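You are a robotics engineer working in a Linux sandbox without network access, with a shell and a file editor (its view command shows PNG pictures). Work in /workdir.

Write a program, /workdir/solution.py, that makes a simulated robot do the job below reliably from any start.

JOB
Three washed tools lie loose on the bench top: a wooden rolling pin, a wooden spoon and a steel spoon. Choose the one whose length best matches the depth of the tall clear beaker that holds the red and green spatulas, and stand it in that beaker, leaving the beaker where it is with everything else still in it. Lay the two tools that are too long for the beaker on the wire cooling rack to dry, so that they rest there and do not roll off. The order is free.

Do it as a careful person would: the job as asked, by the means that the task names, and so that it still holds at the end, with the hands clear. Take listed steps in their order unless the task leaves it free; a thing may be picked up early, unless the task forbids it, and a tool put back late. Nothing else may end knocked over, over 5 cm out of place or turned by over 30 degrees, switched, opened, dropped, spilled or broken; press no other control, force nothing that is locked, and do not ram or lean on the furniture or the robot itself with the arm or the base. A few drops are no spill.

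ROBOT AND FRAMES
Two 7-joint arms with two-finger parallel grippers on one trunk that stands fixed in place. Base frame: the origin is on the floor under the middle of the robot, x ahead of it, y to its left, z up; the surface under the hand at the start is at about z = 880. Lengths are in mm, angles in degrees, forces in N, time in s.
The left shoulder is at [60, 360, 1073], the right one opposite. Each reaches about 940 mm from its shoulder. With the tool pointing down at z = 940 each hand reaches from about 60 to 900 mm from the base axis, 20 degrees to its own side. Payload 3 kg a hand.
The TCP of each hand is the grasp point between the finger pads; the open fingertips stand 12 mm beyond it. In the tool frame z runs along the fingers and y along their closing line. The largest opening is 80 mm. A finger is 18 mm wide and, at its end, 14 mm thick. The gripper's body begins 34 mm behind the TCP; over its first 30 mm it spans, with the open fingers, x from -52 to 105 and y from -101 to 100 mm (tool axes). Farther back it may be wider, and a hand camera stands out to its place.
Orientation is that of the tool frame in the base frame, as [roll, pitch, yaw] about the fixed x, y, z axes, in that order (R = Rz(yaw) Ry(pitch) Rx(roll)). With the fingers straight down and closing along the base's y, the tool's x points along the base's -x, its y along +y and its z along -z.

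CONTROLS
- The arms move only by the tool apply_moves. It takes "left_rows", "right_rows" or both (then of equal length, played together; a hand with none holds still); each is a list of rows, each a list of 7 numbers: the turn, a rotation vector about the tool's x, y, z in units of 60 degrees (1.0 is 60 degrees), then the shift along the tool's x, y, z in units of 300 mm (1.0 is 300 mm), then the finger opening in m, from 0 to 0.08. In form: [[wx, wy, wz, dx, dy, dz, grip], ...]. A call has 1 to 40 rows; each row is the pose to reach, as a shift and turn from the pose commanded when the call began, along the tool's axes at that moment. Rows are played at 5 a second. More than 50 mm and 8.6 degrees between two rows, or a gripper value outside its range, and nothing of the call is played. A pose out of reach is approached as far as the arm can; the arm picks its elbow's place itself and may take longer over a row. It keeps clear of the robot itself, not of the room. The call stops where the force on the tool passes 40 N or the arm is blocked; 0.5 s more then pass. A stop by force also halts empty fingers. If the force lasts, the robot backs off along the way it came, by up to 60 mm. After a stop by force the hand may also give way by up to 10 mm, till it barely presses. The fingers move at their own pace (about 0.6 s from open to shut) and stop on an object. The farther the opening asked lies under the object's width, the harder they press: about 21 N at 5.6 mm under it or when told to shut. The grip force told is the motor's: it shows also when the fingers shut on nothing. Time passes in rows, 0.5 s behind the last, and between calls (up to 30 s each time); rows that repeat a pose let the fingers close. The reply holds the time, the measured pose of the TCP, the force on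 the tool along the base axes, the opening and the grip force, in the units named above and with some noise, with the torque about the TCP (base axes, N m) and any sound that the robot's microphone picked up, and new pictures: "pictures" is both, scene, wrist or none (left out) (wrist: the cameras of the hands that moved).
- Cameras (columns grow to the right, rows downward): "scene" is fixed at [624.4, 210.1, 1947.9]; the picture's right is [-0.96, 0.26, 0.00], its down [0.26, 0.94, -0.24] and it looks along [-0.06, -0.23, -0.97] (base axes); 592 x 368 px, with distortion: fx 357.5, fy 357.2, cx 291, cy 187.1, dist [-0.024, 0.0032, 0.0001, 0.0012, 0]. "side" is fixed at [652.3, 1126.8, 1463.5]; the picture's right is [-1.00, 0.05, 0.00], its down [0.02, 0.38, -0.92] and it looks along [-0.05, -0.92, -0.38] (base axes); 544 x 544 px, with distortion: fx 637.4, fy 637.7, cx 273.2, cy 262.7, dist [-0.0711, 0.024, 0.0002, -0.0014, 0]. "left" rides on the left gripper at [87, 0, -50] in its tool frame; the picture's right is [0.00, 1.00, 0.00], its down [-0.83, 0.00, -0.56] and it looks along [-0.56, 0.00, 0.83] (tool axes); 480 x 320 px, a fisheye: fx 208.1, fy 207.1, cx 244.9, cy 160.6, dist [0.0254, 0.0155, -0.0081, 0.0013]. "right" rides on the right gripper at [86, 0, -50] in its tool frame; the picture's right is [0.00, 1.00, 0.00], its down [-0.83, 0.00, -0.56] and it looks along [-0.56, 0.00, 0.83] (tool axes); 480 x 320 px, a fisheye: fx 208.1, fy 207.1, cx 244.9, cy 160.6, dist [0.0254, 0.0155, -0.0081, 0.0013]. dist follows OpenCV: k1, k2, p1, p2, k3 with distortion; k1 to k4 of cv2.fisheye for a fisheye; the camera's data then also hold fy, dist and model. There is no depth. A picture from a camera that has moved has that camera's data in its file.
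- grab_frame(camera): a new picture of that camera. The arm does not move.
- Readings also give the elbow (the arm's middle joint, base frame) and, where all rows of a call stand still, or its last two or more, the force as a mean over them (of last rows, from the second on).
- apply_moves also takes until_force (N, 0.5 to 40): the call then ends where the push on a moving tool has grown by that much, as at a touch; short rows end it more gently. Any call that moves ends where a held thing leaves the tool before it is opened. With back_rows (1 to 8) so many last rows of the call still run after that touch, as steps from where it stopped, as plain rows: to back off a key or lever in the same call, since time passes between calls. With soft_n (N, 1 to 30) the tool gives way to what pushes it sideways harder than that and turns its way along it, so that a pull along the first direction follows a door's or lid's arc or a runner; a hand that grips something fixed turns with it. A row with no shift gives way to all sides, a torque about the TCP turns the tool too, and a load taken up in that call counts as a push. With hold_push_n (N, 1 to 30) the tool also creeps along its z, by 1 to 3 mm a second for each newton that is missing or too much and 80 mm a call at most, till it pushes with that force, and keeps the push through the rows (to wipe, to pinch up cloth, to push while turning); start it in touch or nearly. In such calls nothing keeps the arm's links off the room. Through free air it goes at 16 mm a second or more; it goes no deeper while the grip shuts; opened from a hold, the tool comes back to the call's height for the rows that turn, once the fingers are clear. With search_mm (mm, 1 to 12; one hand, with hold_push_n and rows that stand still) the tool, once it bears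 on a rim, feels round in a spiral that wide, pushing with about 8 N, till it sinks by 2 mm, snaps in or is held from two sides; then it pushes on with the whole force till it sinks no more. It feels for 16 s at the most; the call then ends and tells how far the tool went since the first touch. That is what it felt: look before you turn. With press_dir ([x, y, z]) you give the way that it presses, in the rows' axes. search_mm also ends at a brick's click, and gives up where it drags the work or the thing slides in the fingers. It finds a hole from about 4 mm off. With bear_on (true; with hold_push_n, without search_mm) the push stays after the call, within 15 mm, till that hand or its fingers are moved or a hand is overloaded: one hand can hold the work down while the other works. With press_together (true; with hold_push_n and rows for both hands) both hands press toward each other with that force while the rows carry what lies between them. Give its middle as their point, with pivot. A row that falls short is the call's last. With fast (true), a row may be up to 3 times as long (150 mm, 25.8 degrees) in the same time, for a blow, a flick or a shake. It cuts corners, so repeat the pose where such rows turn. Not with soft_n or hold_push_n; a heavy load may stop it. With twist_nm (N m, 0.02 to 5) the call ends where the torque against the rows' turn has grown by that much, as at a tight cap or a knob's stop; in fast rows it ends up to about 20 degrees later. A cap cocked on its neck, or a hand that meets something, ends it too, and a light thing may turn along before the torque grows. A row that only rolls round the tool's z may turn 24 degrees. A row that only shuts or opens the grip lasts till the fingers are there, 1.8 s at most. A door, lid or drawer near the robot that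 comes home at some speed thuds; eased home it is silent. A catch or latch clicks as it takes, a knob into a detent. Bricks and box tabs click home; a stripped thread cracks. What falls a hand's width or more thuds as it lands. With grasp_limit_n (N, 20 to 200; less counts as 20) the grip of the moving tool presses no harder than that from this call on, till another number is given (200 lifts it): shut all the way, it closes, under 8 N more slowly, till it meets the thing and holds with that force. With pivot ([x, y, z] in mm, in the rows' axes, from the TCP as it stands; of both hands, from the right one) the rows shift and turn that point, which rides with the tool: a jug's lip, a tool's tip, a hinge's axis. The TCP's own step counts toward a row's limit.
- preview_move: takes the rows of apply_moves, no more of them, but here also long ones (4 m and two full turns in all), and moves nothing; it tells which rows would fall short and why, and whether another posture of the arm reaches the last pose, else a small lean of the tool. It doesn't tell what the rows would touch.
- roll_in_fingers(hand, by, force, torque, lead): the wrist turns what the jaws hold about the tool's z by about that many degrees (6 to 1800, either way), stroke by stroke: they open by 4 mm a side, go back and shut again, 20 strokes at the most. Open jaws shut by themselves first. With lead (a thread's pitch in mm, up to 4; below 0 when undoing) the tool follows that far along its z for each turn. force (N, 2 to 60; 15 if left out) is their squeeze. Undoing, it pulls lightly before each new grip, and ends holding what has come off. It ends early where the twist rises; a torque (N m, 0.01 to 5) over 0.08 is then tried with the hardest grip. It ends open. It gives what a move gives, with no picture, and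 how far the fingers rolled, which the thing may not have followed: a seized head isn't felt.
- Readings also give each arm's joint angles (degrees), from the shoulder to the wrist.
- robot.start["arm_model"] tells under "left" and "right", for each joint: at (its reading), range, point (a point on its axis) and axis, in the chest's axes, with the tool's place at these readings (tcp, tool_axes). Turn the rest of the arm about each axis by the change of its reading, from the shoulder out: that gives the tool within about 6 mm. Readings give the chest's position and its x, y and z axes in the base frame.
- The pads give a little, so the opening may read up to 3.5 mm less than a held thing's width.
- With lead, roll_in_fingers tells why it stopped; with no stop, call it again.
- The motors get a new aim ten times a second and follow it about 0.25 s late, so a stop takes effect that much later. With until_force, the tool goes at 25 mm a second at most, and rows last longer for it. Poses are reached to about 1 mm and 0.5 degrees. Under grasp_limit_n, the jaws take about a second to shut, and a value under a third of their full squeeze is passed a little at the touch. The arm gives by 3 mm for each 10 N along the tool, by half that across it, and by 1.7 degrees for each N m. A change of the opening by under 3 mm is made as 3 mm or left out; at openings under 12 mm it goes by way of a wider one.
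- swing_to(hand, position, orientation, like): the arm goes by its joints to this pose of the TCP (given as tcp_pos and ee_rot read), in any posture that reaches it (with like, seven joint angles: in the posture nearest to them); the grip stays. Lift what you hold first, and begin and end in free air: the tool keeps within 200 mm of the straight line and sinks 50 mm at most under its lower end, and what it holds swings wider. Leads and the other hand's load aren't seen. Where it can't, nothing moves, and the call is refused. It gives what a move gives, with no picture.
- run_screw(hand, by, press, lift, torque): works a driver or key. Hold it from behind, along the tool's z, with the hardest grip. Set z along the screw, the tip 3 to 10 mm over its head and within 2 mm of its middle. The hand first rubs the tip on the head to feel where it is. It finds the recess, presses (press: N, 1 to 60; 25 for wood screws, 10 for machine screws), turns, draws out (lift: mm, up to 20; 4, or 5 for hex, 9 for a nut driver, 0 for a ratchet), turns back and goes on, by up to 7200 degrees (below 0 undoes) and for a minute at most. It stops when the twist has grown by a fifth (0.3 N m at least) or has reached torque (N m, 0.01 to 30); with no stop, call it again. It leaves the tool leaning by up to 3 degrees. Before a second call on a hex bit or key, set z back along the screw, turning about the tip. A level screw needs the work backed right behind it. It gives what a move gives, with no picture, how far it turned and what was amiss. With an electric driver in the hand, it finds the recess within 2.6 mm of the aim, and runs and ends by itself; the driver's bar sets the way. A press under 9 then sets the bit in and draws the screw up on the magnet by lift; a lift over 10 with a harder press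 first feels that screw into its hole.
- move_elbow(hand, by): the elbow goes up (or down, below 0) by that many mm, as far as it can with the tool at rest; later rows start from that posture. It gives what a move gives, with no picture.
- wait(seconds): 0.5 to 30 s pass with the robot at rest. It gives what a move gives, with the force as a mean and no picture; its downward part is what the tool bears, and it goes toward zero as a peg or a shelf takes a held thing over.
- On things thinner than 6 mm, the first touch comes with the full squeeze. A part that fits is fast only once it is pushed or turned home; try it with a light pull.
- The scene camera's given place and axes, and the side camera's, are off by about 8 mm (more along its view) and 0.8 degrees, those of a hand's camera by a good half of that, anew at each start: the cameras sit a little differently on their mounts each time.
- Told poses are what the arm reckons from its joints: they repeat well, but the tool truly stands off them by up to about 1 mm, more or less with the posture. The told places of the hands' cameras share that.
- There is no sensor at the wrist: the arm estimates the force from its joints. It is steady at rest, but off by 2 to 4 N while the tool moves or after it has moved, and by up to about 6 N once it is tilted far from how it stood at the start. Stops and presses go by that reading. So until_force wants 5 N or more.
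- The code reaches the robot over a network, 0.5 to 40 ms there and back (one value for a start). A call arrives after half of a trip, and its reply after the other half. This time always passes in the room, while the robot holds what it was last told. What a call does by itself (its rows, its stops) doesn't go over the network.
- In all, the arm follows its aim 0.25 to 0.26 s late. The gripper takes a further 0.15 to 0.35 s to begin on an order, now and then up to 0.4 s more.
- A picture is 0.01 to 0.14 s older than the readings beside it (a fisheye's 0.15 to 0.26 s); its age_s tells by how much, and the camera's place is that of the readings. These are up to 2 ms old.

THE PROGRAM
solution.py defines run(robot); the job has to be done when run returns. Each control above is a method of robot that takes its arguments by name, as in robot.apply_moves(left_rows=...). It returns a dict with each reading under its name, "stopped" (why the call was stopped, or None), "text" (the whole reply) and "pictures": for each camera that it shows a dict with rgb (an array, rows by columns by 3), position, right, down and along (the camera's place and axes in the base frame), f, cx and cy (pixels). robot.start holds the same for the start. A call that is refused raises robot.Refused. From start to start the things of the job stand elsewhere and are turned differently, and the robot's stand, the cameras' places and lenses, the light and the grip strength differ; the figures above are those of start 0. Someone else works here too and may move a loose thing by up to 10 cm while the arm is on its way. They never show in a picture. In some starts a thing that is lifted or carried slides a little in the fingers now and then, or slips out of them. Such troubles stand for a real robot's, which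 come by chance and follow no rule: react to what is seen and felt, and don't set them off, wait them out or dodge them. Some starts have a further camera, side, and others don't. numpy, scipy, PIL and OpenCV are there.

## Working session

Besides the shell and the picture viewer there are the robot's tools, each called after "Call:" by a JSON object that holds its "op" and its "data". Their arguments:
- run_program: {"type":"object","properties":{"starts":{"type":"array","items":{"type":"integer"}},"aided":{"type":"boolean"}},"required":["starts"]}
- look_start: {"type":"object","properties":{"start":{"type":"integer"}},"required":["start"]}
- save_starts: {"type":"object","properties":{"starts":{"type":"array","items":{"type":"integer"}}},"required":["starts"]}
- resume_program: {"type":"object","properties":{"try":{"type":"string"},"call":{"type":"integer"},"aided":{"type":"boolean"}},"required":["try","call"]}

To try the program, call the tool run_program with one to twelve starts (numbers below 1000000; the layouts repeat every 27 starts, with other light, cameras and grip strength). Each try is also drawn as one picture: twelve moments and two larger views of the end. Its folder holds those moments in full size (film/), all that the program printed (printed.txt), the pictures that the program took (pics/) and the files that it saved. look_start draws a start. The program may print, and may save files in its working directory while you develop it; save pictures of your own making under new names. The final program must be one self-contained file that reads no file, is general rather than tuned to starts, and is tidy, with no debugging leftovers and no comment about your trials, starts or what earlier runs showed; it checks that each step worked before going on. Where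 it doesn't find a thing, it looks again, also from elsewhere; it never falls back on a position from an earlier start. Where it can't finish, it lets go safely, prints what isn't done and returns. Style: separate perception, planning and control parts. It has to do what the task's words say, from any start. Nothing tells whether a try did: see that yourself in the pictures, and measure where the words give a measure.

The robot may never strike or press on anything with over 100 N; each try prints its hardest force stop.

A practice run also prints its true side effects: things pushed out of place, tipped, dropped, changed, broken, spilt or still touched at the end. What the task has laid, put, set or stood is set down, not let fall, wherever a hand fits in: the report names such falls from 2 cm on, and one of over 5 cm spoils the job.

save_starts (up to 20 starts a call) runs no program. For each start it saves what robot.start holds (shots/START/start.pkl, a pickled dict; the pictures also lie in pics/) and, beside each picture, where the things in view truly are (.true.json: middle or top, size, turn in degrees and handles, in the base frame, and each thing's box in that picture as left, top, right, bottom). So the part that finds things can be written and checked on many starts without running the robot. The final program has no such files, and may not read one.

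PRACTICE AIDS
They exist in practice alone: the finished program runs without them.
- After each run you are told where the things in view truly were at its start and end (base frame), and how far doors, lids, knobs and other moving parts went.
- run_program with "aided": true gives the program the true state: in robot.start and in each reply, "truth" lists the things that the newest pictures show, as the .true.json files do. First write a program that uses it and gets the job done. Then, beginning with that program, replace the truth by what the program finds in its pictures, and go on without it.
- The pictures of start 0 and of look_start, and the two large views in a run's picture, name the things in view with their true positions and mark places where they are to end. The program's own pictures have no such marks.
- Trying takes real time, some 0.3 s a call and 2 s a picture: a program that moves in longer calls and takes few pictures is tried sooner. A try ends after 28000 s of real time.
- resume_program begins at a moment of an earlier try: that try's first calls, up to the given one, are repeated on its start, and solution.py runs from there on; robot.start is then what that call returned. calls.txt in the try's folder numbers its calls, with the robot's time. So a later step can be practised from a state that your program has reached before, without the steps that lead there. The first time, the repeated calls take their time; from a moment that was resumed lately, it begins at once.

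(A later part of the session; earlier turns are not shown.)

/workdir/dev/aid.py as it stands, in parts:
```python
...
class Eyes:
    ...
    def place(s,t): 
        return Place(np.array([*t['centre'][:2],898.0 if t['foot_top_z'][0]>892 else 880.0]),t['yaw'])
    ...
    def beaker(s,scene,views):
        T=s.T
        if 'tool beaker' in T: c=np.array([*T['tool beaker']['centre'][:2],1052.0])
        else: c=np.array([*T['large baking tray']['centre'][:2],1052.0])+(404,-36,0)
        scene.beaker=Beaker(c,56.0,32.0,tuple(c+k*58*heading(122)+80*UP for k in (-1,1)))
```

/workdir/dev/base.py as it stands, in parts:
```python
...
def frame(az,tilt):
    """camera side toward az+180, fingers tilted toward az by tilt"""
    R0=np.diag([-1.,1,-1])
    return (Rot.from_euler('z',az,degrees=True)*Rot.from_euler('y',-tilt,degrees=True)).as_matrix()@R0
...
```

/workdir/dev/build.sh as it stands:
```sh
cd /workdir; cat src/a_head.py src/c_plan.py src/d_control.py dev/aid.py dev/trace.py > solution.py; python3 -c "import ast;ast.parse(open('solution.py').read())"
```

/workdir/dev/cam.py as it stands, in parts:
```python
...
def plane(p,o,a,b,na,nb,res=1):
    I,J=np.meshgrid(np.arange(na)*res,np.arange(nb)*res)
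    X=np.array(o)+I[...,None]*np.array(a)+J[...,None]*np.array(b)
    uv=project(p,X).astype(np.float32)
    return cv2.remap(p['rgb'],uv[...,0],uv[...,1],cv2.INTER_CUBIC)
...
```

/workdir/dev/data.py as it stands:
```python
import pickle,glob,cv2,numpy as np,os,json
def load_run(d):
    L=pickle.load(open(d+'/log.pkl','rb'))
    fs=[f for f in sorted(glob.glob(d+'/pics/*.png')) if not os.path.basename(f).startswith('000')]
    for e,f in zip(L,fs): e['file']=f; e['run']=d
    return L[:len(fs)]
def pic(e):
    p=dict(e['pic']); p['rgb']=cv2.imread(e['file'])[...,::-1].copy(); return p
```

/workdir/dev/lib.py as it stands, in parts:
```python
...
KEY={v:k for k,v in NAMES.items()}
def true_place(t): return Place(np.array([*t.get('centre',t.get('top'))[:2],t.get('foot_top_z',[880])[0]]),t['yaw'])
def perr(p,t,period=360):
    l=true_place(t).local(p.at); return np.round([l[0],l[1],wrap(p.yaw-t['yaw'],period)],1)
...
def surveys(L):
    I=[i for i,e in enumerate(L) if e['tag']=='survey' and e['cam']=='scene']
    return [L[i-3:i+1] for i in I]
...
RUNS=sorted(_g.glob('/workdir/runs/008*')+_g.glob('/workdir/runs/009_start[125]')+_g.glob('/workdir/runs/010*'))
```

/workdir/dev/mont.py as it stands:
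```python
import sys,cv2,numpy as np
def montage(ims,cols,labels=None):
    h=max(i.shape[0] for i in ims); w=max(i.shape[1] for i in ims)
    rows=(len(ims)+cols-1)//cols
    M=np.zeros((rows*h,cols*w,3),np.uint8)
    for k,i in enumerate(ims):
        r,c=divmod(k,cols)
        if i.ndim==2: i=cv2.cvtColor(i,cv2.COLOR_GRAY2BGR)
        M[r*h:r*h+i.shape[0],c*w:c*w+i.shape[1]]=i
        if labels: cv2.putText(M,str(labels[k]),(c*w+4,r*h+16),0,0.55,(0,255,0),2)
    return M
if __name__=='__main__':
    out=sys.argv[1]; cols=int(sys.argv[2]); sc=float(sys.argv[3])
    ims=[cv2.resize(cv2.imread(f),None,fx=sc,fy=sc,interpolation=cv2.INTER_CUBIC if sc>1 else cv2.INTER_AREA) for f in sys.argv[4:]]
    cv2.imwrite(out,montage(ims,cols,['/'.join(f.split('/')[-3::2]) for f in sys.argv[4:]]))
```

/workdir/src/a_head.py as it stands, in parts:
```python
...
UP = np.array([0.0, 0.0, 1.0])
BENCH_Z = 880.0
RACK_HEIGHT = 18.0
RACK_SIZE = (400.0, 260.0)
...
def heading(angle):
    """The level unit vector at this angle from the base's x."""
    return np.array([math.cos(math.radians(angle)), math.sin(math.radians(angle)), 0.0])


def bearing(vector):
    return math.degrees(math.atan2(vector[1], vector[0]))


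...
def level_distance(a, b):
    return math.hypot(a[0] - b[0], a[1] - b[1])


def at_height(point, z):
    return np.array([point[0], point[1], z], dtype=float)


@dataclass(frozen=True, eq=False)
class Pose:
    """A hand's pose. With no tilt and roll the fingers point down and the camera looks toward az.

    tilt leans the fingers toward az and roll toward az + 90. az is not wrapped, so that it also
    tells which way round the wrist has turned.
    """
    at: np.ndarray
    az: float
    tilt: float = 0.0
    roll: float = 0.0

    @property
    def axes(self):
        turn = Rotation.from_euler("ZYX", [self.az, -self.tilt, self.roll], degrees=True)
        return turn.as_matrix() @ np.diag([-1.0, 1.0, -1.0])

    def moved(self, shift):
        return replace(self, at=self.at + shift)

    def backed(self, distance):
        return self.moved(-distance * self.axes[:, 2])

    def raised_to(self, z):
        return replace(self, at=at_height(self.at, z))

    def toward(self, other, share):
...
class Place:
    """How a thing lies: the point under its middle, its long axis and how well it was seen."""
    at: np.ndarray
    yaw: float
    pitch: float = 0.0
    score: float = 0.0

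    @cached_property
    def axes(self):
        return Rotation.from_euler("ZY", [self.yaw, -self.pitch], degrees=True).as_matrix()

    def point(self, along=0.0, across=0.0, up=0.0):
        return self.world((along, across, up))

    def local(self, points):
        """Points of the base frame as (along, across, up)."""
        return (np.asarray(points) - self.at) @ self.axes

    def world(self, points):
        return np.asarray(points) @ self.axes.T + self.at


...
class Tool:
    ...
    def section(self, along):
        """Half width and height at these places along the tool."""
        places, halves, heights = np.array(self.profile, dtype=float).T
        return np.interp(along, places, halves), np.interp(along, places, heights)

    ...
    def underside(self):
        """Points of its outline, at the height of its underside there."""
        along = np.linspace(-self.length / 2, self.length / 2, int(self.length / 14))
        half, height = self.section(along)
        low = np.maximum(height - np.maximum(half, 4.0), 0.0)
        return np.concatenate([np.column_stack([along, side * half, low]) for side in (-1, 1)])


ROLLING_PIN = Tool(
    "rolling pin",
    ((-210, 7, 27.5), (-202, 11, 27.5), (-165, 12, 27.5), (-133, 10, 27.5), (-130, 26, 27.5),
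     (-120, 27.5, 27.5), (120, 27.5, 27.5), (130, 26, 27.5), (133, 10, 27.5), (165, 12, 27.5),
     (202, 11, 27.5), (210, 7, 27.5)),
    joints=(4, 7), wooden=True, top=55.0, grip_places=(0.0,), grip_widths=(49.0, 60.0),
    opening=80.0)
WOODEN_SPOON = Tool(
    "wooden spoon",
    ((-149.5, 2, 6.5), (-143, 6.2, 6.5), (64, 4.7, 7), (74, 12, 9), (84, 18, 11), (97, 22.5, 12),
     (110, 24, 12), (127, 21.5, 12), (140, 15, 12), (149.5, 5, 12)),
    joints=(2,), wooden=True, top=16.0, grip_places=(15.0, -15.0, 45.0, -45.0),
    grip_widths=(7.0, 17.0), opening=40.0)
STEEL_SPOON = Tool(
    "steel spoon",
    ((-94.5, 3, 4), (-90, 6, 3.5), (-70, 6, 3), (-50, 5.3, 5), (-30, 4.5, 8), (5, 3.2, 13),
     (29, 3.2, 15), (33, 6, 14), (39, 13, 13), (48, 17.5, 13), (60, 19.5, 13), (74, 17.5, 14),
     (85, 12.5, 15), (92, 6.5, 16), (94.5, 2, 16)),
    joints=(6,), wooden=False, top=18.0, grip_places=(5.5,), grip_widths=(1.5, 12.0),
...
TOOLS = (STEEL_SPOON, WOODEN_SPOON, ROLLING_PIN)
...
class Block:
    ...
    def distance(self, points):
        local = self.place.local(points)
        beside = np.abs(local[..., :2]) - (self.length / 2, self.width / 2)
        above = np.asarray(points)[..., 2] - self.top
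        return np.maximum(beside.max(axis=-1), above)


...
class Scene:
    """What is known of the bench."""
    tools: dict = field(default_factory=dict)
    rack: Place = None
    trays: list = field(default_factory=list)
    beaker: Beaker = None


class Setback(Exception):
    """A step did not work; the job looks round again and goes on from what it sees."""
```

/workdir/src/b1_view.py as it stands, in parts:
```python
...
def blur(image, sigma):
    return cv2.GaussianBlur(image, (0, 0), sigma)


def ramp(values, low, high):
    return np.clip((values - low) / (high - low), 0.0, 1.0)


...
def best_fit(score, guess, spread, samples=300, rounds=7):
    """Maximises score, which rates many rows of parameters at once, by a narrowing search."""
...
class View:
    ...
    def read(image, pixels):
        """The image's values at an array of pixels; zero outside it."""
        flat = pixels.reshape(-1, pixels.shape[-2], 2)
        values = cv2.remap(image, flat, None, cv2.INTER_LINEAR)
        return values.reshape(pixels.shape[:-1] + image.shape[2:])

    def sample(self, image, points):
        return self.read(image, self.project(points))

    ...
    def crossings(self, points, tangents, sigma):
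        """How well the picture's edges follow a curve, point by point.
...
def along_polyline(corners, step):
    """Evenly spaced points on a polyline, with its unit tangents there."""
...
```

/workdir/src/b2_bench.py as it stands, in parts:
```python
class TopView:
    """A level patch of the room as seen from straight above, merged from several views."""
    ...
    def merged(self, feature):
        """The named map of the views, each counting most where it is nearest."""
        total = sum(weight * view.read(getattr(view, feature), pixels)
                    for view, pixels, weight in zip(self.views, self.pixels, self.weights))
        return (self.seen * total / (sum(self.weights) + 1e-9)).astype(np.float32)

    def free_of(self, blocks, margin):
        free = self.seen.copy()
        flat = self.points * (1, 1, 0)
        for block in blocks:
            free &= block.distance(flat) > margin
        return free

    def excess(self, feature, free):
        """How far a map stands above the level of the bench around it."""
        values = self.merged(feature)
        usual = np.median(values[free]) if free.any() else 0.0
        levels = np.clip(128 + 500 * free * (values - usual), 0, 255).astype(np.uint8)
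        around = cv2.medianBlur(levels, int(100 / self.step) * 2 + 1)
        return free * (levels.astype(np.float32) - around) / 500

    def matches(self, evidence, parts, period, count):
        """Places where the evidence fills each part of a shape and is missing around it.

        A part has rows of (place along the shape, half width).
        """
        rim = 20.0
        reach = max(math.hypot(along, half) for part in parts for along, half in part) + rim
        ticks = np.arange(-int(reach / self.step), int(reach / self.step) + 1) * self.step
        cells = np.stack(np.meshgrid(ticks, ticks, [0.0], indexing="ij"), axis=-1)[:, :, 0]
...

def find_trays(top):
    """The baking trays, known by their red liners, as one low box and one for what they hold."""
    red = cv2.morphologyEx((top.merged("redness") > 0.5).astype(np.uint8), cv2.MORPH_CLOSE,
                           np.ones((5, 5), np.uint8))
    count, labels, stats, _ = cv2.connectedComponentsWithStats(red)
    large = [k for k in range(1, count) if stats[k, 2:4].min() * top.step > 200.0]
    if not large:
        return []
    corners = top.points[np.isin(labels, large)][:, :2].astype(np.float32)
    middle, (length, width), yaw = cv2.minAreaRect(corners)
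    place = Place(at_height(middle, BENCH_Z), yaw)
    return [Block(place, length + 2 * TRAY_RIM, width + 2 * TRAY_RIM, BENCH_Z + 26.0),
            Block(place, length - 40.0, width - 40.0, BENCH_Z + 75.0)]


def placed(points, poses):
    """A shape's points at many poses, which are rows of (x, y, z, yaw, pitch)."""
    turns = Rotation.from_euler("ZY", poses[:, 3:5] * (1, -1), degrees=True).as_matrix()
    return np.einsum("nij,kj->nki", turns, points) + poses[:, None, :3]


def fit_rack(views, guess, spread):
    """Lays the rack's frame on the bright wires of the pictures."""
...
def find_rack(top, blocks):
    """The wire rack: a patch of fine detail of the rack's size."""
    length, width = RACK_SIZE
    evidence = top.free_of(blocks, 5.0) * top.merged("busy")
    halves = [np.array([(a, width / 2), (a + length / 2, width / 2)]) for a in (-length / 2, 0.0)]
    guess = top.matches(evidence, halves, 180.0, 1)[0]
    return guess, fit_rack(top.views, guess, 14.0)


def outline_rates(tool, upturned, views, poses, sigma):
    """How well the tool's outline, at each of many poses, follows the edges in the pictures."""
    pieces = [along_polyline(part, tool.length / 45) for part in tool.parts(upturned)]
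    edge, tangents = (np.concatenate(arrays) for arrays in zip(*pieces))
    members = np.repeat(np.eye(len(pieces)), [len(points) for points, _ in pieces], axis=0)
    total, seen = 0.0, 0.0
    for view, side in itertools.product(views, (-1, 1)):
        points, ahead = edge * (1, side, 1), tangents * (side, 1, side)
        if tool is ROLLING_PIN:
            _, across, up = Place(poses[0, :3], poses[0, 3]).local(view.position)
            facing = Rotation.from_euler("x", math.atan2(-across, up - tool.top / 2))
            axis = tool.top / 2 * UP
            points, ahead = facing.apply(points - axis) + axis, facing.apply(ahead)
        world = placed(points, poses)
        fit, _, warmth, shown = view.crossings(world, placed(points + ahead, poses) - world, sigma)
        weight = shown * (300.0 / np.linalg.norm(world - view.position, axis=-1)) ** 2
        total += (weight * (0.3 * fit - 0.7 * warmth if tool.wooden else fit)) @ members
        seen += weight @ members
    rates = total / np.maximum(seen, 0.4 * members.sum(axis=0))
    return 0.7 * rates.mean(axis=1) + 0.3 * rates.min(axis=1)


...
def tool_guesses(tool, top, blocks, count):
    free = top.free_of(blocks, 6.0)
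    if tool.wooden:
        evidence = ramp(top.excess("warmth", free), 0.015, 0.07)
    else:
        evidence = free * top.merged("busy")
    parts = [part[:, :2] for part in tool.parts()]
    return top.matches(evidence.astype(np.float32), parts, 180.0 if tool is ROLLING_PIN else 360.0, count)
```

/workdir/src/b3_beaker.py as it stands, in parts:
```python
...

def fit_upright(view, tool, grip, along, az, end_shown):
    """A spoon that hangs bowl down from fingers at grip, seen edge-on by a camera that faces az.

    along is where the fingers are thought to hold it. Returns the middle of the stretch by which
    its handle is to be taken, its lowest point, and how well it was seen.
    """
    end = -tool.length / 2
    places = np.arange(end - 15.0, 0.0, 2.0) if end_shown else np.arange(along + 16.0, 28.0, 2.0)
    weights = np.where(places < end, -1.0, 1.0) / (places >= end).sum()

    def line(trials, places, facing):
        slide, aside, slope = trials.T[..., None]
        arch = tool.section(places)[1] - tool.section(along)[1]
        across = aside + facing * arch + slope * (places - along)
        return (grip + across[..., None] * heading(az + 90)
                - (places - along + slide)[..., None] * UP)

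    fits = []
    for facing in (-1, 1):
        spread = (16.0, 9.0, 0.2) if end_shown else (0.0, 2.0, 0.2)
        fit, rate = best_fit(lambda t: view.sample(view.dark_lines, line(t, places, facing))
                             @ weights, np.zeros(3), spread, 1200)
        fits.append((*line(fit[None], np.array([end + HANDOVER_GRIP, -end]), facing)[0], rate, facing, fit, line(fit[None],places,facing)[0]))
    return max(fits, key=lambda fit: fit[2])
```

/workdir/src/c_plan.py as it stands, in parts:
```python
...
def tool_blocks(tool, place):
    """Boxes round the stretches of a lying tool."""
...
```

View /tmp/m.png

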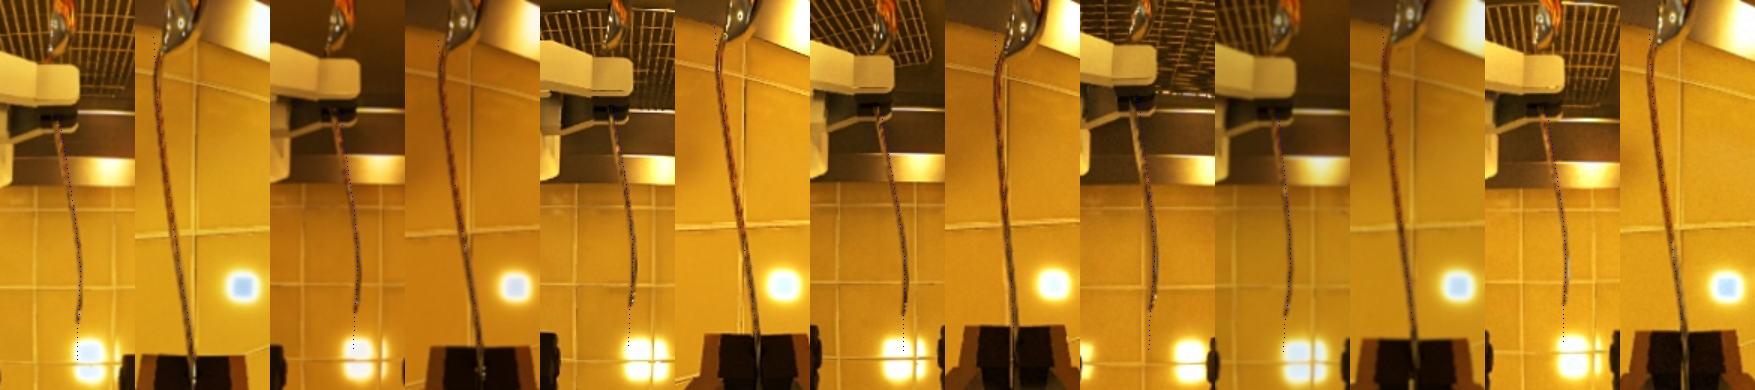

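```bash
cd /workdir && python3 - <<'EOF'
s=open('src/b3_beaker.py').read()
s=s[:s.index('def fit_upright')]+'''def fit_upright(view, tool, frame, along, end_shown):
    """A spoon that hangs bowl down from some fingers, seen edge-on.

    The frame stands at the fingers, with its z down the spoon and its y across the picture;
    along is where they are thought to hold it. With end_shown the handle rises free above them.
    """
    end = -tool.length / 2
    places = np.arange(end - 15.0, 0.0, 2.0) if end_shown else np.arange(along + 16.0, 28.0, 2.0)
    weights = np.where(places < end, -1.0, 1.0) / (places >= end).sum()
    _, across, down = frame.axes.T

    def line(trials, places, facing):
        slide, aside, slope = trials.T[..., None]
        arch = tool.section(places)[1] - tool.section(along)[1]
        return (frame.at + (aside + facing * arch + slope * (places - along))[..., None] * across
                + (places - along + slide)[..., None] * down)

    fits = []
    for facing in (-1, 1):
        spread = (16.0, 9.0, 0.2) if end_shown else (0.0, 2.0, 0.2)
        fit, rate = best_fit(lambda t: view.sample(view.dark_lines, line(t, places, facing))
                             @ weights, np.zeros(3), spread, 1200)
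        fits.append(Upright(*line(fit[None], np.array([end, -end]), facing)[0], facing, rate))
    return max(fits, key=lambda upright: upright.score)


def newcomer_rate(before, after, beaker):
    """How clearly a new upright line shows in the beaker's upper part, in like pictures."""
    across = heading(bearing(beaker.rim - after.position) + 90)
    ends = np.array(list(itertools.product(np.arange(-50.0, 51.0, 1.5), repeat=2)))
    shares = np.linspace(0.0, 1.0, 20)
    aside = ends[:, :1] + shares * (ends[:, 1:] - ends[:, :1])
    points = beaker.rim + aside[..., None] * across + (55.0 * shares - 45.0)[:, None] * UP
    known = cv2.dilate(before.dark_lines, np.ones((3, 3)))
    fresh = after.sample(after.dark_lines, points) - before.sample(known, points)
    return float(fresh.mean(axis=1).max())
'''
open('src/b3_beaker.py','w').write(s)
s=open('src/a_head.py').read()
s=s.replace('''@dataclass(frozen=True, eq=False)
class Block:''','''@dataclass(frozen=True, eq=False)
class Upright:
    """A hanging spoon: its two ends, and the side (+1 left, -1 right) that its hollow faces."""
    top: np.ndarray
    tip: np.ndarray
    facing: int
    score: float


@dataclass(frozen=True, eq=False)
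class Block:''')
open('src/a_head.py','w').write(s)
s=open('src/b2_bench.py').read()
a=s.index('    def matches(self'); b=s.index('def find_trays')
s=s[:a]+'''    def _cells(self, reach):
        ticks = np.arange(-int(reach / self.step), int(reach / self.step) + 1) * self.step
        return np.stack(np.meshgrid(ticks, ticks, [0.0], indexing="ij"), axis=-1)[:, :, 0]

    def _peaks(self, rates_of_parts, yaws, free, count):
        """The best places of a shape, given each part's map of rates for a turn."""
        best, best_yaw = np.full(free.shape, -1.0), np.zeros(free.shape)
        for yaw in yaws:
            rates = rates_of_parts(Place(np.zeros(3), yaw))
            rate = free * (np.min(rates, axis=0) + np.mean(rates, axis=0)) / 2
            best_yaw[rate > best] = yaw
            best = np.maximum(best, rate)
        places = []
        for _ in range(count):
            peak = np.unravel_index(np.argmax(best), best.shape)
            places.append(Place(at_height(self.points[peak], BENCH_Z), best_yaw[peak],
                                score=best[peak]))
            best[np.linalg.norm(self.points - self.points[peak], axis=-1) < 30.0] = -1.0
        return places

    def filled(self, evidence, parts, free, period, count):
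        """Places where the evidence fills each part of a shape and is missing around it.

        A part has rows of (place along the shape, half width).
        """
        rim = 20.0
        cells = self._cells(max(np.hypot(part[:, 0], part[:, 1]).max() for part in parts) + rim)
        evidence = (free * evidence).astype(np.float32)

        def rates(turned):
            along, across, _ = np.moveaxis(turned.local(cells), -1, 0)
            gaps = [np.maximum(np.abs(across) - np.interp(along, part[:, 0], part[:, 1]),
                               np.maximum(part[0, 0] - along, along - part[-1, 0]))
                    for part in parts]
            outside = np.min(gaps, axis=0) > 5.0
            masks = [(gap < 1.0, outside & (gap < rim)) for gap in gaps]
            return [correlate(evidence, inside / inside.sum() - ring / ring.sum())
                    for inside, ring in masks]

        return self._peaks(rates, np.arange(0.0, period, 5.0), free, count)

    def outlined(self, parts, free, count):
        """Places where edges run along the outline of each part of a shape."""
        lines = 0.0
        for view, pixels, weight in zip(self.views, self.pixels, self.weights):
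            light = blur(view.read(view.light, pixels), 0.6)
            slope = (cv2.Sobel(light, -1, 0, 1) + 1j * cv2.Sobel(light, -1, 1, 0)) / 8
            inner = cv2.erode((weight > 0).astype(np.uint8), np.ones((5, 5), np.uint8))
            lines += inner * weight * slope ** 2 / (np.abs(slope) + 1e-6) / (np.abs(slope) + 0.025)
        lines *= free / (sum(self.weights) + 1e-9)
        lines = [blur(plane.astype(np.float32), 0.5) for plane in (lines.real, lines.imag)]
        middle = int(max(np.abs(part[:, 0]).max() for part in parts) / self.step) + 2
        outlines = [along_polyline(part, 1.0) for part in parts]

        def rates(turned):
            for points, tangents in outlines:
                kernel = np.zeros((2 * middle + 1,) * 2, complex)
                for mirror in ((1, 1, 0), (1, -1, 0)):
                    cells = (turned.world(points * mirror) / self.step).round().astype(int) + middle
                    ahead = turned.world(tangents * mirror) @ (1, 1j, 0)
                    np.add.at(kernel, (cells[:, 0], cells[:, 1]), -ahead ** 2 / (2 * len(points)))
                yield correlate(lines[0], kernel.real) + correlate(lines[1], kernel.imag)

        return self._peaks(lambda turned: list(rates(turned)), np.arange(0.0, 360.0, 3.0), free,
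                           count)


def correlate(image, kernel):
    return cv2.filter2D(image, -1, kernel.astype(np.float32), borderType=cv2.BORDER_CONSTANT)


'''+s[b:]
s=s.replace('''    evidence = top.free_of(blocks, 5.0) * top.merged("busy")
''','').replace('top.matches(evidence, halves, 180.0, 1)[0]','top.filled(top.merged("busy"), halves, top.free_of(blocks, 5.0), 180.0, 1)[0]')
a=s.index('def outline_rates')
s=s[:a]+'''def resting(tool, place, blocks):
    """The place with the height and pitch that the tool takes on the things under it."""
    level = Place(at_height(place.at, BENCH_Z), place.yaw)
    along = tool.underside[:, 0]
    rise = (ground(level.world(tool.underside), blocks, -5.0) - BENCH_Z - tool.underside[:, 2])
    behind, ahead = along < 0, along > 0
    slopes = (rise[ahead] - rise[behind, None]) / (along[ahead] - along[behind, None])
    lifts = rise[behind, None] - slopes * along[behind, None]
    highest = np.unravel_index(np.argmax(lifts), lifts.shape)
    return replace(place, at=level.point(up=max(lifts[highest], 0.0)),
                   pitch=math.degrees(math.atan(slopes[highest])))


def outline_rates(tool, views, poses, sigma):
    """How well the tool's outline, at each of many poses, follows the edges in the pictures."""
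    pieces = [along_polyline(part, tool.length / 45) for part in tool.parts]
    edge, tangents = (np.concatenate(arrays) for arrays in zip(*pieces))
    members = np.repeat(np.eye(len(pieces)), [len(points) for points, _ in pieces], axis=0)
    total, seen = 0.0, 0.0
    for view, side in itertools.product(views, (-1, 1)):
        points, ahead = edge * (1, side, 1), tangents * (side, 1, side)
        if tool is ROLLING_PIN:
            _, across, up = Place(poses[0, :3], poses[0, 3]).local(view.position)
            facing = Rotation.from_euler("x", math.atan2(-across, up - tool.top / 2))
            axis = tool.top / 2 * UP
            points, ahead = facing.apply(points - axis) + axis, facing.apply(ahead)
        world = placed(points, poses)
        fit, _, warmth, shown = view.crossings(world, placed(points + ahead, poses) - world, sigma)
        weight = shown * (300.0 / np.linalg.norm(world - view.position, axis=-1)) ** 4
        total += (weight * (0.3 * fit - 0.7 * warmth if tool.wooden else fit)) @ members
        seen += weight @ members
    rates = total / np.maximum(seen, 0.15 * members.sum(axis=0))
    return 0.7 * rates.mean(axis=1) + 0.3 * rates.min(axis=1)


def fit_tool(tool, views, guess, spread):
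    """Lays the tool's outline on the pictures, near a guess."""
    pose = np.array([*guess.at, guess.yaw, guess.pitch])
    reach = np.array([spread, spread, 0.0, 4.0, 0.0])
    for sigma, share in ((2.0, 1.0), (0.9, 0.4)):
        pose, rate = best_fit(lambda poses: outline_rates(tool, views, poses, sigma), pose,
                              share * reach, 200, 4)
    return Place(pose[:3], pose[3], pose[4], rate)
'''
open('src/b2_bench.py','w').write(s)
s=open('src/a_head.py').read()
s=s.replace('''@dataclass
class Scene:''','''def ground(points, blocks, margin):
    """The height of what lies under points, or within margin of being under them."""
    flat = np.asarray(points) * (1, 1, 0)
    heights = np.full(flat.shape[:-1], BENCH_Z)
    for block in blocks:
        heights = np.where(block.distance(flat) < margin, np.maximum(heights, block.top), heights)
    return heights


@dataclass
class Scene:''')
open('src/a_head.py','w').write(s)
EOF
cat > /tmp/t12.py <<'EOF'
exec(open('/workdir/dev/lib.py').read())
tool=STEEL_SPOON
def judge(C,t):
    ok=[np.abs(perr(c,t)).max()<14 for c in C]
    return '%.2f/%.2f'%(max([c.score for c,o in zip(C,ok) if o],default=0),max([c.score for c,o in zip(C,ok) if not o],default=0))
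for d in RUNS:
    L=load_run(d); last=None;n=0
    for S in surveys(L):
        T=S[-1]['T']; t=T['spoon']
        if t['foot_top_z'][1]>1000 or t['foot_top_z'][0]<800 or (last is not None and level_distance(t['centre'],last)<25) or n>2: continue
        last=t['centre'];n+=1
        V=[view(e,L) for e in S[:2]]; tray=Block(true_place(T['large baking tray']),654,451,905); edge=tray.place.at[1]-225
        blocks=[tray]+[b for k in (ROLLING_PIN,WOODEN_SPOON) for b in tool_blocks(k,true_place(T[KEY[k]]))]
        rack=Block(true_place(T['rack']),400,260,898)
        t0=time.time()
        top=TopView(V,(170,edge-680),(1040,edge+40),890,2.5)
        A=top.filled(top.merged('busy'),tool.parts,top.free_of(blocks+[rack],6),360,6); t1=time.time()
        B=top.outlined(tool.parts,top.free_of(blocks,6),6); t2=time.time()
        FA,FB=([fit_tool(tool,V,resting(tool,g,[tray,rack]),8.0) for g in G] for G in(A,B))
        print(d[-10:],t['centre'],t['tilt'],'busy',judge(A,t),judge(FA,t),'edge',judge(B,t),judge(FB,t))
print(t1-t0,t2-t1,time.time()-t2)
EOF
python3 /tmp/t12.py
```

```text
008_start0 [450.0, -45.0, 889.0] 0 busy 0.79/0.63 0.43/0.40 edge 0.45/0.49 0.43/0.45
009_start1 [340.0, -125.0, 889.0] 0 busy 0.79/0.59 0.70/0.40 edge 0.69/0.56 0.70/0.42
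009_start1 [388.0, -145.0, 889.0] 0 busy 0.85/0.61 0.60/0.44 edge 0.59/0.47 0.60/0.44
009_start2 [395.0, -13.0, 889.0] 0 busy 0.78/0.55 0.34/0.39 edge 0.00/0.44 0.00/0.49
009_start5 [359.0, -226.0, 889.0] 0 busy 0.78/0.64 0.43/0.42 edge 0.00/0.45 0.00/0.37
009_start5 [378.0, -157.0, 889.0] 17 busy 0.78/0.63 0.49/0.44 edge 0.50/0.48 0.49/0.39
009_start5 [410.0, -199.0, 889.0] 0 busy 0.76/0.63 0.47/0.47 edge 0.45/0.46 0.47/0.47
010_start1 [340.0, -125.0, 889.0] 0 busy 0.77/0.59 0.71/0.40 edge 0.69/0.57 0.71/0.43
10_start14 [286.0, -113.0, 889.0] 0 busy 0.79/0.66 0.66/0.34 edge 0.61/0.48 0.66/0.45
10_start19 [287.0, -28.0, 889.0] 0 busy 0.70/0.68 0.56/0.55 edge 0.49/0.46 0.56/0.45
10_start19 [387.0, -143.0, 889.0] 4 busy 0.71/0.65 0.46/0.58 edge 0.00/0.51 0.00/0.59
010_start2 [395.0, -13.0, 889.0] 0 busy 0.79/0.54 0.31/0.38 edge 0.00/0.46 0.00/0.47
10_start20 [450.0, 155.0, 889.0] 0 busy 0.65/0.59 0.41/0.24 edge 0.45/0.48 0.41/0.53
10_start20 [565.0, 25.0, 907.0] 17 busy 0.00/0.56 0.00/0.30 edge 0.00/0.51 0.00/0.55
10_start26 [542.0, -74.0, 889.0] 0 busy 0.65/0.68 0.48/0.36 edge 0.48/0.45 0.45/0.45
010_start3 [450.0, 55.0, 889.0] 0 busy 0.75/0.52 0.38/0.39 edge 0.00/0.46 0.00/0.46
010_start3 [457.0, 92.0, 901.0] 18 busy 0.59/0.55 0.48/0.35 edge 0.51/0.44 0.48/0.40
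010_start9 [574.0, -130.0, 889.0] 0 busy 0.74/0.62 0.44/0.41 edge 0.00/0.46 0.00/0.38
010_start9 [621.0, -108.0, 896.0] 19 busy 0.68/0.66 0.45/0.43 edge 0.00/0.52 0.00/0.41
1.0020596981048584 3.266855001449585 1.8512072563171387
```

```bash
cd /workdir && python3 - <<'EOF'
s=open('src/b2_bench.py').read()
s=s.replace('''            masks = [(gap < 1.0, outside & (gap < rim)) for gap in gaps]
            return [correlate(evidence, inside / inside.sum() - ring / ring.sum())
                    for inside, ring in masks]
''','''            around = outside * (1.0 + 14.0 * (np.abs(across) < 5.0) * (np.min(gaps, axis=0) > 9.0))
            masks = [(gap < 1.0, around * (gap < rim)) for gap in gaps]
            return [correlate(evidence, inside / inside.sum() - ring / ring.sum())
                    for inside, ring in masks]
''').replace("rim = 20.0","rim = 22.0")
open('src/b2_bench.py','w').write(s)
EOF
cat > /tmp/t12.py <<'EOF'
exec(open('/workdir/dev/lib.py').read())
tool=STEEL_SPOON
def judge(C,t):
    ok=[np.abs(perr(c,t)).max()<14 for c in C]
    return '%.2f/%.2f'%(max([c.score for c,o in zip(C,ok) if o],default=0),max([c.score for c,o in zip(C,ok) if not o],default=0))
def go(V,T,low,high,step,edges):
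    t=T['spoon']; tray=Block(true_place(T['large baking tray']),654,451,905)
    blocks=[tray]+[b for k in (ROLLING_PIN,WOODEN_SPOON) for b in tool_blocks(k,true_place(T[KEY[k]]))]
    rack=Block(true_place(T['rack']),400,260,898)
    top=TopView(V,low,high,890,step)
    A=top.filled(top.merged('busy'),tool.parts,top.free_of(blocks+[rack],6),360,4)
    B=top.outlined(tool.parts,top.free_of(blocks,6),4) if edges else []
    FA,FB=([fit_tool(tool,V,resting(tool,g,[tray,rack]),8.0) for g in G] for G in(A,B))
    return ' '.join(['busy',judge(A,t),judge(FA,t)]+(['edge',judge(B,t),judge(FB,t)] if edges else []))
for d in RUNS[:1]+RUNS[3:]:
    L=load_run(d); last=None;n=0
    l0=min(e['line'] for e in L if e['tag']=='pick')
    for S in surveys(L):
        T=S[-1]['T']; t=T['spoon']
        if t['foot_top_z'][1]>1000 or t['foot_top_z'][0]<800 or (last is not None and level_distance(t['centre'],last)<25) or n>2: continue
        last=t['centre'];n+=1
        edge=T['large baking tray']['centre'][1]-225
        r=go([view(e,L) for e in S[:2]],T,(170,edge-680),(1040,edge+40),3.0,False)
        E=[e for e in L if e['t'] and e['t']>S[0]['t'] and e['tag']=='pick' and e['tool']=='steel spoon' and e['line']==l0]
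        r2=''
        if E:
            e=E[0]; c=np.array(e['T']['spoon']['centre'][:2]); r2=go([view(e,L)],e['T'],c-220,c+220,2.0,True)+' %d'%level_distance(c,last)
        print(d[-10:],t['centre'],t['tilt'],r,'| close',r2)
EOF
python3 /tmp/t12.py
```

```text
008_start0 [450.0, -45.0, 889.0] 0 busy 0.83/0.59 0.47/0.37 | close busy 0.90/0.45 0.58/0.43 edge 0.45/0.46 0.58/0.44 0
009_start5 [359.0, -226.0, 889.0] 0 busy 0.73/0.57 0.43/0.46 | close busy 0.71/0.44 0.42/0.45 edge 0.45/0.39 0.42/0.34 0
009_start5 [378.0, -157.0, 889.0] 17 busy 0.78/0.60 0.49/0.60 | close busy 0.83/0.52 0.57/0.25 edge 0.60/0.45 0.57/0.30 0
009_start5 [410.0, -199.0, 889.0] 0 busy 0.80/0.61 0.47/0.44 | close busy 0.80/0.51 0.63/0.23 edge 0.59/0.39 0.63/0.30 0
010_start1 [340.0, -125.0, 889.0] 0 busy 0.83/0.59 0.71/0.38 | close busy 0.78/0.51 0.59/0.43 edge 0.55/0.48 0.59/0.46 0
10_start14 [286.0, -113.0, 889.0] 0 busy 0.86/0.74 0.66/0.30 | close busy 0.84/0.49 0.52/0.24 edge 0.50/0.41 0.52/0.38 0
10_start19 [287.0, -28.0, 889.0] 0 busy 0.79/0.71 0.56/0.35 | close busy 0.88/0.60 0.36/0.62 edge 0.46/0.59 0.41/0.47 0
10_start19 [387.0, -143.0, 889.0] 4 busy 0.76/0.69 0.46/0.37 | close busy 0.89/0.60 0.57/0.51 edge 0.56/0.34 0.57/0.66 0
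010_start2 [395.0, -13.0, 889.0] 0 busy 0.85/0.58 0.31/0.34 | close busy 0.77/0.39 0.37/0.25 edge 0.40/0.31 0.39/0.43 0
10_start20 [450.0, 155.0, 889.0] 0 busy 0.73/0.57 0.41/0.24 | close busy 0.91/0.44 0.61/0.22 edge 0.55/0.37 0.61/0.44 0
10_start20 [565.0, 25.0, 907.0] 17 busy 0.00/0.56 0.00/0.31 | close 
10_start26 [542.0, -74.0, 889.0] 0 busy 0.74/0.72 0.45/0.32 | close busy 0.84/0.40 0.51/0.24 edge 0.49/0.38 0.51/0.35 0
010_start3 [450.0, 55.0, 889.0] 0 busy 0.81/0.53 0.38/0.27 | close busy 0.83/0.37 0.57/0.28 edge 0.50/0.36 0.57/0.43 0
010_start3 [457.0, 92.0, 901.0] 18 busy 0.65/0.56 0.48/0.27 | close busy 0.60/0.44 0.51/0.25 edge 0.48/0.37 0.50/0.40 0
010_start9 [574.0, -130.0, 889.0] 0 busy 0.78/0.61 0.44/0.43 | close busy 0.89/0.42 0.60/0.19 edge 0.48/0.39 0.60/0.42 0
010_start9 [621.0, -108.0, 896.0] 19 busy 0.75/0.62 0.45/0.44 | close busy 0.87/0.40 0.53/0.29 edge 0.47/0.45 0.53/0.40 0
```

```bash
cd /workdir && python3 - <<'EOF'
s=open('src/b2_bench.py').read()
a=s.index('    def _cells(self'); b=s.index('def find_trays')
s=s[:a]+'''    def matches(self, evidence, parts, free, period, count):
        """The best places where the evidence fills each part of a shape and is missing around it.

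        A part has rows of (place along the shape, half width). What lies beyond the shape's ends
        counts most, so that a long edge is not taken for a handle.
        """
        rim = 22.0
        reach = int((max(np.hypot(*part[:, :2].T).max() for part in parts) + rim) / self.step)
        ticks = np.arange(-reach, reach + 1) * self.step
        cells = np.stack(np.meshgrid(ticks, ticks, [0.0], indexing="ij"), axis=-1)[:, :, 0]
        evidence = (free * evidence).astype(np.float32)
        best, best_yaw = np.full(free.shape, -1.0), np.zeros(free.shape)
        for yaw in np.arange(0.0, period, 5.0):
            along, across, _ = np.moveaxis(Place(np.zeros(3), yaw).local(cells), -1, 0)
            gaps = np.array([np.maximum(np.abs(across) - np.interp(along, *part[:, :2].T),
                                        np.maximum(part[0, 0] - along, along - part[-1, 0]))
                             for part in parts])
            beyond = (np.abs(across) < 5.0) & (gaps.min(axis=0) > 9.0)
            around = (gaps.min(axis=0) > 5.0) + 14.0 * beyond
            rates = []
            for gap in gaps:
                inside, ring = gap < 1.0, around * (gap < rim)
                kernel = (inside / inside.sum() - ring / ring.sum()).astype(np.float32)
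                rates.append(cv2.filter2D(evidence, -1, kernel, borderType=cv2.BORDER_CONSTANT))
            rate = (np.min(rates, axis=0) + np.mean(rates, axis=0)) / 2
            best_yaw[rate > best] = yaw
            best = np.maximum(best, rate)
        places = []
        for _ in range(count):
            peak = np.unravel_index(np.argmax(best), best.shape)
            places.append(Place(self.points[peak], best_yaw[peak], score=float(best[peak])))
            best[np.linalg.norm(self.points - self.points[peak], axis=-1) < 30.0] = -1.0
        return places


'''+s[b:]
s=s.replace('top.filled(','top.matches(').replace("    return guess, fit_rack(top.views, guess, 14.0)","    return guess")
s=s.replace('''        total += (weight * (0.3 * fit - 0.7 * warmth if tool.wooden else fit)) @ members
''','''        if tool.wooden:
            fit = 0.3 * fit - 0.7 * warmth
        else:
            outward = placed(points + side * np.cross(UP, side * ahead), poses) - world
            fit = 0.6 * fit + 0.4 * (view.sample(view.busy, world - 2.5 * outward)
                                     - view.sample(view.busy, world + 8.0 * outward))
        total += (weight * fit) @ members
''').replace("side * np.cross(UP, side * ahead)","np.cross(UP, ahead)")
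s+='''

def find_tool(tool, views, low, high, scene, doubted=()):
    """The place in a patch that looks most like the tool, with a score of about 0 to 1."""
    bearers = scene.bearers()
    blocks = list(scene.trays)
    for other in TOOLS[TOOLS.index(tool) + 1:]:
        if other in scene.tools:
            blocks += other.blocks(scene.tools[other])
    top = TopView(views, low, high, BENCH_Z + tool.top / 2 + 4.0, tool.length / 90)
    if tool.wooden:
        free = top.free_of(blocks, 6.0)
        evidence = ramp(top.excess("warmth", free), 0.015, 0.07)
    else:
        free = top.free_of(blocks + bearers, 6.0)
        evidence = top.merged("busy")
    places = []
    for guess in top.matches(evidence, tool.parts, free, tool.period, 3 + len(doubted)):
        if all(level_distance(guess.at, place.at) > 40.0 for place in doubted):
            place = fit_tool(tool, views, resting(tool, guess, bearers), 10.0)
            places.append(replace(place, score=(guess.score + place.score) / 2))
    return sorted(places, key=lambda place: -place.score)
'''
open('src/b2_bench.py','w').write(s)
s=open('src/a_head.py').read()
s=s.replace('''    @cached_property
    def parts(self):''','''    @property
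    def period(self):
        """The turn after which it looks the same again."""
        return 180.0 if self.profile[1][0] == -self.profile[-2][0] else 360.0

    @cached_property
    def parts(self):''')
s=s.replace('''for side in (-1, 1)])


ROLLING''','''for side in (-1, 1)])

    def blocks(self, place):
        """Boxes round its stretches as it lies at this place."""
        blocks = []
        for (a, half_a, high_a), (b, half_b, high_b) in zip(self.profile, self.profile[1:]):
            half, middle = max(half_a, half_b), place.point((a + b) / 2)
            top = middle[2] + min(max(high_a, high_b) + half, self.top)
            blocks.append(Block(Place(middle, place.yaw), b - a, 2 * half, top))
        return blocks


ROLLING''')
s=s.replace('''    beaker: Beaker = None
''','''    beaker: Beaker = None

    def bearers(self):
        """The raised things that a tool may lie on."""
        return self.trays[:1] + [Block(self.rack, *RACK_SIZE, BENCH_Z + RACK_HEIGHT)]
''')
open('src/a_head.py','w').write(s)
EOF
cat > /tmp/t13.py <<'EOF'
exec(open('/workdir/dev/lib.py').read())
import multiprocessing as mp
cv2.setNumThreads(1)
def judge(tool,C,t):
    E=[perr(c,t,tool.period) for c in C]; ok=[np.abs(e).max()<16 for e in E]
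    return (max([c.score for c,o in zip(C,ok) if o],default=0),max([c.score for c,o in zip(C,ok) if not o],default=0),*next((e for e,o in zip(E,ok) if o),(0,0,0)))
def scene_of(T):
    sc=Scene(); sc.trays=[Block(true_place(T['large baking tray']),654,451,905)]; sc.rack=true_place(T['rack'])
    sc.tools={k:true_place(T[KEY[k]]) for k in TOOLS}; return sc
def one(d):
    L=load_run(d); out=[]; last={}
    l0,l1=sorted({e['line'] for e in L if e['tag']=='pick'})[:2]
    for S in surveys(L):
        T=S[-1]['T']; V=[view(e,L) for e in S[:2]]; edge=T['large baking tray']['centre'][1]-225
        for tool in TOOLS:
            t=T[KEY[tool]]
            if t['foot_top_z'][1]>1000 or t['foot_top_z'][0]<800 or (tool in last and level_distance(t['centre'],last[tool])<25): continue
            last[tool]=t['centre']
            out.append((tool.name,'survey',d[-10:],t['centre'],judge(tool,find_tool(tool,V,(170,edge-680),(1040,edge+40),scene_of(T)),t)))
    last={}
    for e in L:
        if e['tag']=='pick' and e['line'] in(l0,l1):
            tool=[t for t in TOOLS if t.name==e['tool']][0]; t=e['T'][KEY[tool]]; c=np.array(t['centre'][:2]); key=(tool,e['line'])
            if key in last and level_distance(c,last[key])<12: continue
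            last[key]=c; r=tool.length/2+130; sc=scene_of(e['T'])
            if e['line']==l0: out.append((tool.name,'close',d[-10:],t['centre'],judge(tool,find_tool(tool,[view(e,L)],c-r,c+r,sc),t)))
            else:
                g=resting(tool,Place(at_height(c+(2,-2),880),t['yaw']+1),sc.bearers())
                out.append((tool.name,'hover',d[-10:],t['centre'],judge(tool,[fit_tool(tool,[view(e,L)],h,6.0) for h in(g,replace(g,at=g.point(0,30)),replace(g,at=g.point(40,0)),replace(g,at=g.point(0,-60)))],t)))
    return out
R=sum(mp.Pool(2).map(one,RUNS),[])
np.set_printoptions(linewidth=200,suppress=True,precision=2)
for tool in TOOLS:
    for k in('survey','close','hover'):
        Q=[r for r in R if r[0]==tool.name and r[1]==k]; A=np.array([r[4] for r in Q])
        print(tool.name,k,len(Q),'true',np.sort(A[:,0])[[0,1,2,3,len(A)//2]],'false',np.sort(A[:,1])[[len(A)//2,-3,-2,-1]],'err',A[:,2:].mean(0),A[:,2:].std(0),np.abs(A[:,2:]).max(0))
        for r in Q:
            if r[4][0]<r[4][1]+.03: print('     ',r[2],r[3],np.array(r[4]))
EOF
time python3 /tmp/t13.py
```

```text
steel spoon survey 19 true [0.   0.57 0.57 0.59 0.65] false [0.46 0.5  0.53 0.53] err [ 1.69  0.88 -0.05] [2.98 3.51 1.17] [6.5 6.6 2.2]
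      10_start20 [565.0, 25.0, 907.0] [0.   0.43 0.   0.   0.  ]
steel spoon close 24 true [0.59 0.64 0.65 0.66 0.75] false [0.41 0.52 0.52 0.57] err [ 1.77  0.1  -0.31] [2.11 1.21 0.83] [6.5 3.1 2.4]
steel spoon hover 21 true [0.48 0.49 0.51 0.51 0.67] false [0.28 0.34 0.35 0.37] err [ 1.42  0.85 -0.13] [2.85 2.21 0.62] [7.4 9.  1.4]
wooden spoon survey 24 true [0.   0.   0.55 0.55 0.76] false [0.35 0.44 0.44 0.47] err [-2.6   0.24  0.17] [2.5  3.04 0.43] [6.8 5.8 1.6]
      009_start2 [284.0, -257.0, 888.0] [0.   0.41 0.   0.   0.  ]
      010_start2 [284.0, -257.0, 888.0] [0.  0.4 0.  0.  0. ]
wooden spoon close 13 true [0.68 0.72 0.73 0.74 0.78] false [0.   0.39 0.49 0.51] err [-1.58 -0.02  0.11] [3.7  1.34 0.48] [7.2 2.3 0.8]
wooden spoon hover 11 true [0.09 0.68 0.7  0.7  0.74] false [0.29 0.35 0.37 0.38] err [-3.9   1.03  0.1 ] [3.56 4.49 0.56] [ 9.  14.4  1. ]
      010_start1 [342.0, -373.0, 888.0] [ 0.09  0.23 -2.7  -2.4  -1.  ]
rolling pin survey 21 true [0.   0.63 0.64 0.68 0.76] false [0.35 0.45 0.46 0.51] err [-0.23 -1.5  -0.1 ] [3.16 4.42 0.37] [5.9 8.4 0.9]
      10_start19 [366.0, -288.0, 908.0] [0.   0.35 0.   0.   0.  ]
rolling pin close 11 true [0.49 0.49 0.6  0.61 0.63] false [0.47 0.49 0.64 0.65] err [-0.75  0.65 -0.3 ] [8.24 0.9  0.6 ] [12.8  2.3  1.6]
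      10_start14 [455.0, -353.0, 908.0] [ 0.49  0.65  0.2   0.3  -1.6 ]
      10_start26 [455.0, -353.0, 908.0] [ 0.49  0.64 -1.5   2.3  -0.4 ]
rolling pin hover 11 true [0.19 0.21 0.21 0.23 0.24] false [0.2  0.28 0.29 0.33] err [ 0.2   0.55 -0.16] [9.14 1.16 0.65] [14.4  2.6  1.5]
      008_start0 [492.0, -436.0, 908.0] [ 0.24  0.25 13.3  -0.3  -0.  ]
      009_start5 [577.0, -501.0, 908.0] [ 0.24  0.28 11.2   1.3  -0.3 ]
      009_start5 [578.0, -470.0, 908.0] [ 0.24  0.33  5.    1.6  -0.4 ]
      010_start1 [415.0, -410.0, 908.0] [ 0.24  0.29 11.    0.6   0.4 ]
      10_start14 [455.0, -353.0, 908.0] [ 0.21  0.2   0.9  -0.2  -1.5 ]
      10_start26 [455.0, -353.0, 908.0] [ 0.19  0.17  3.3   2.2  -0.5 ]
real	1m15.484s
user	2m20.237s
sys	0m1.915s
```

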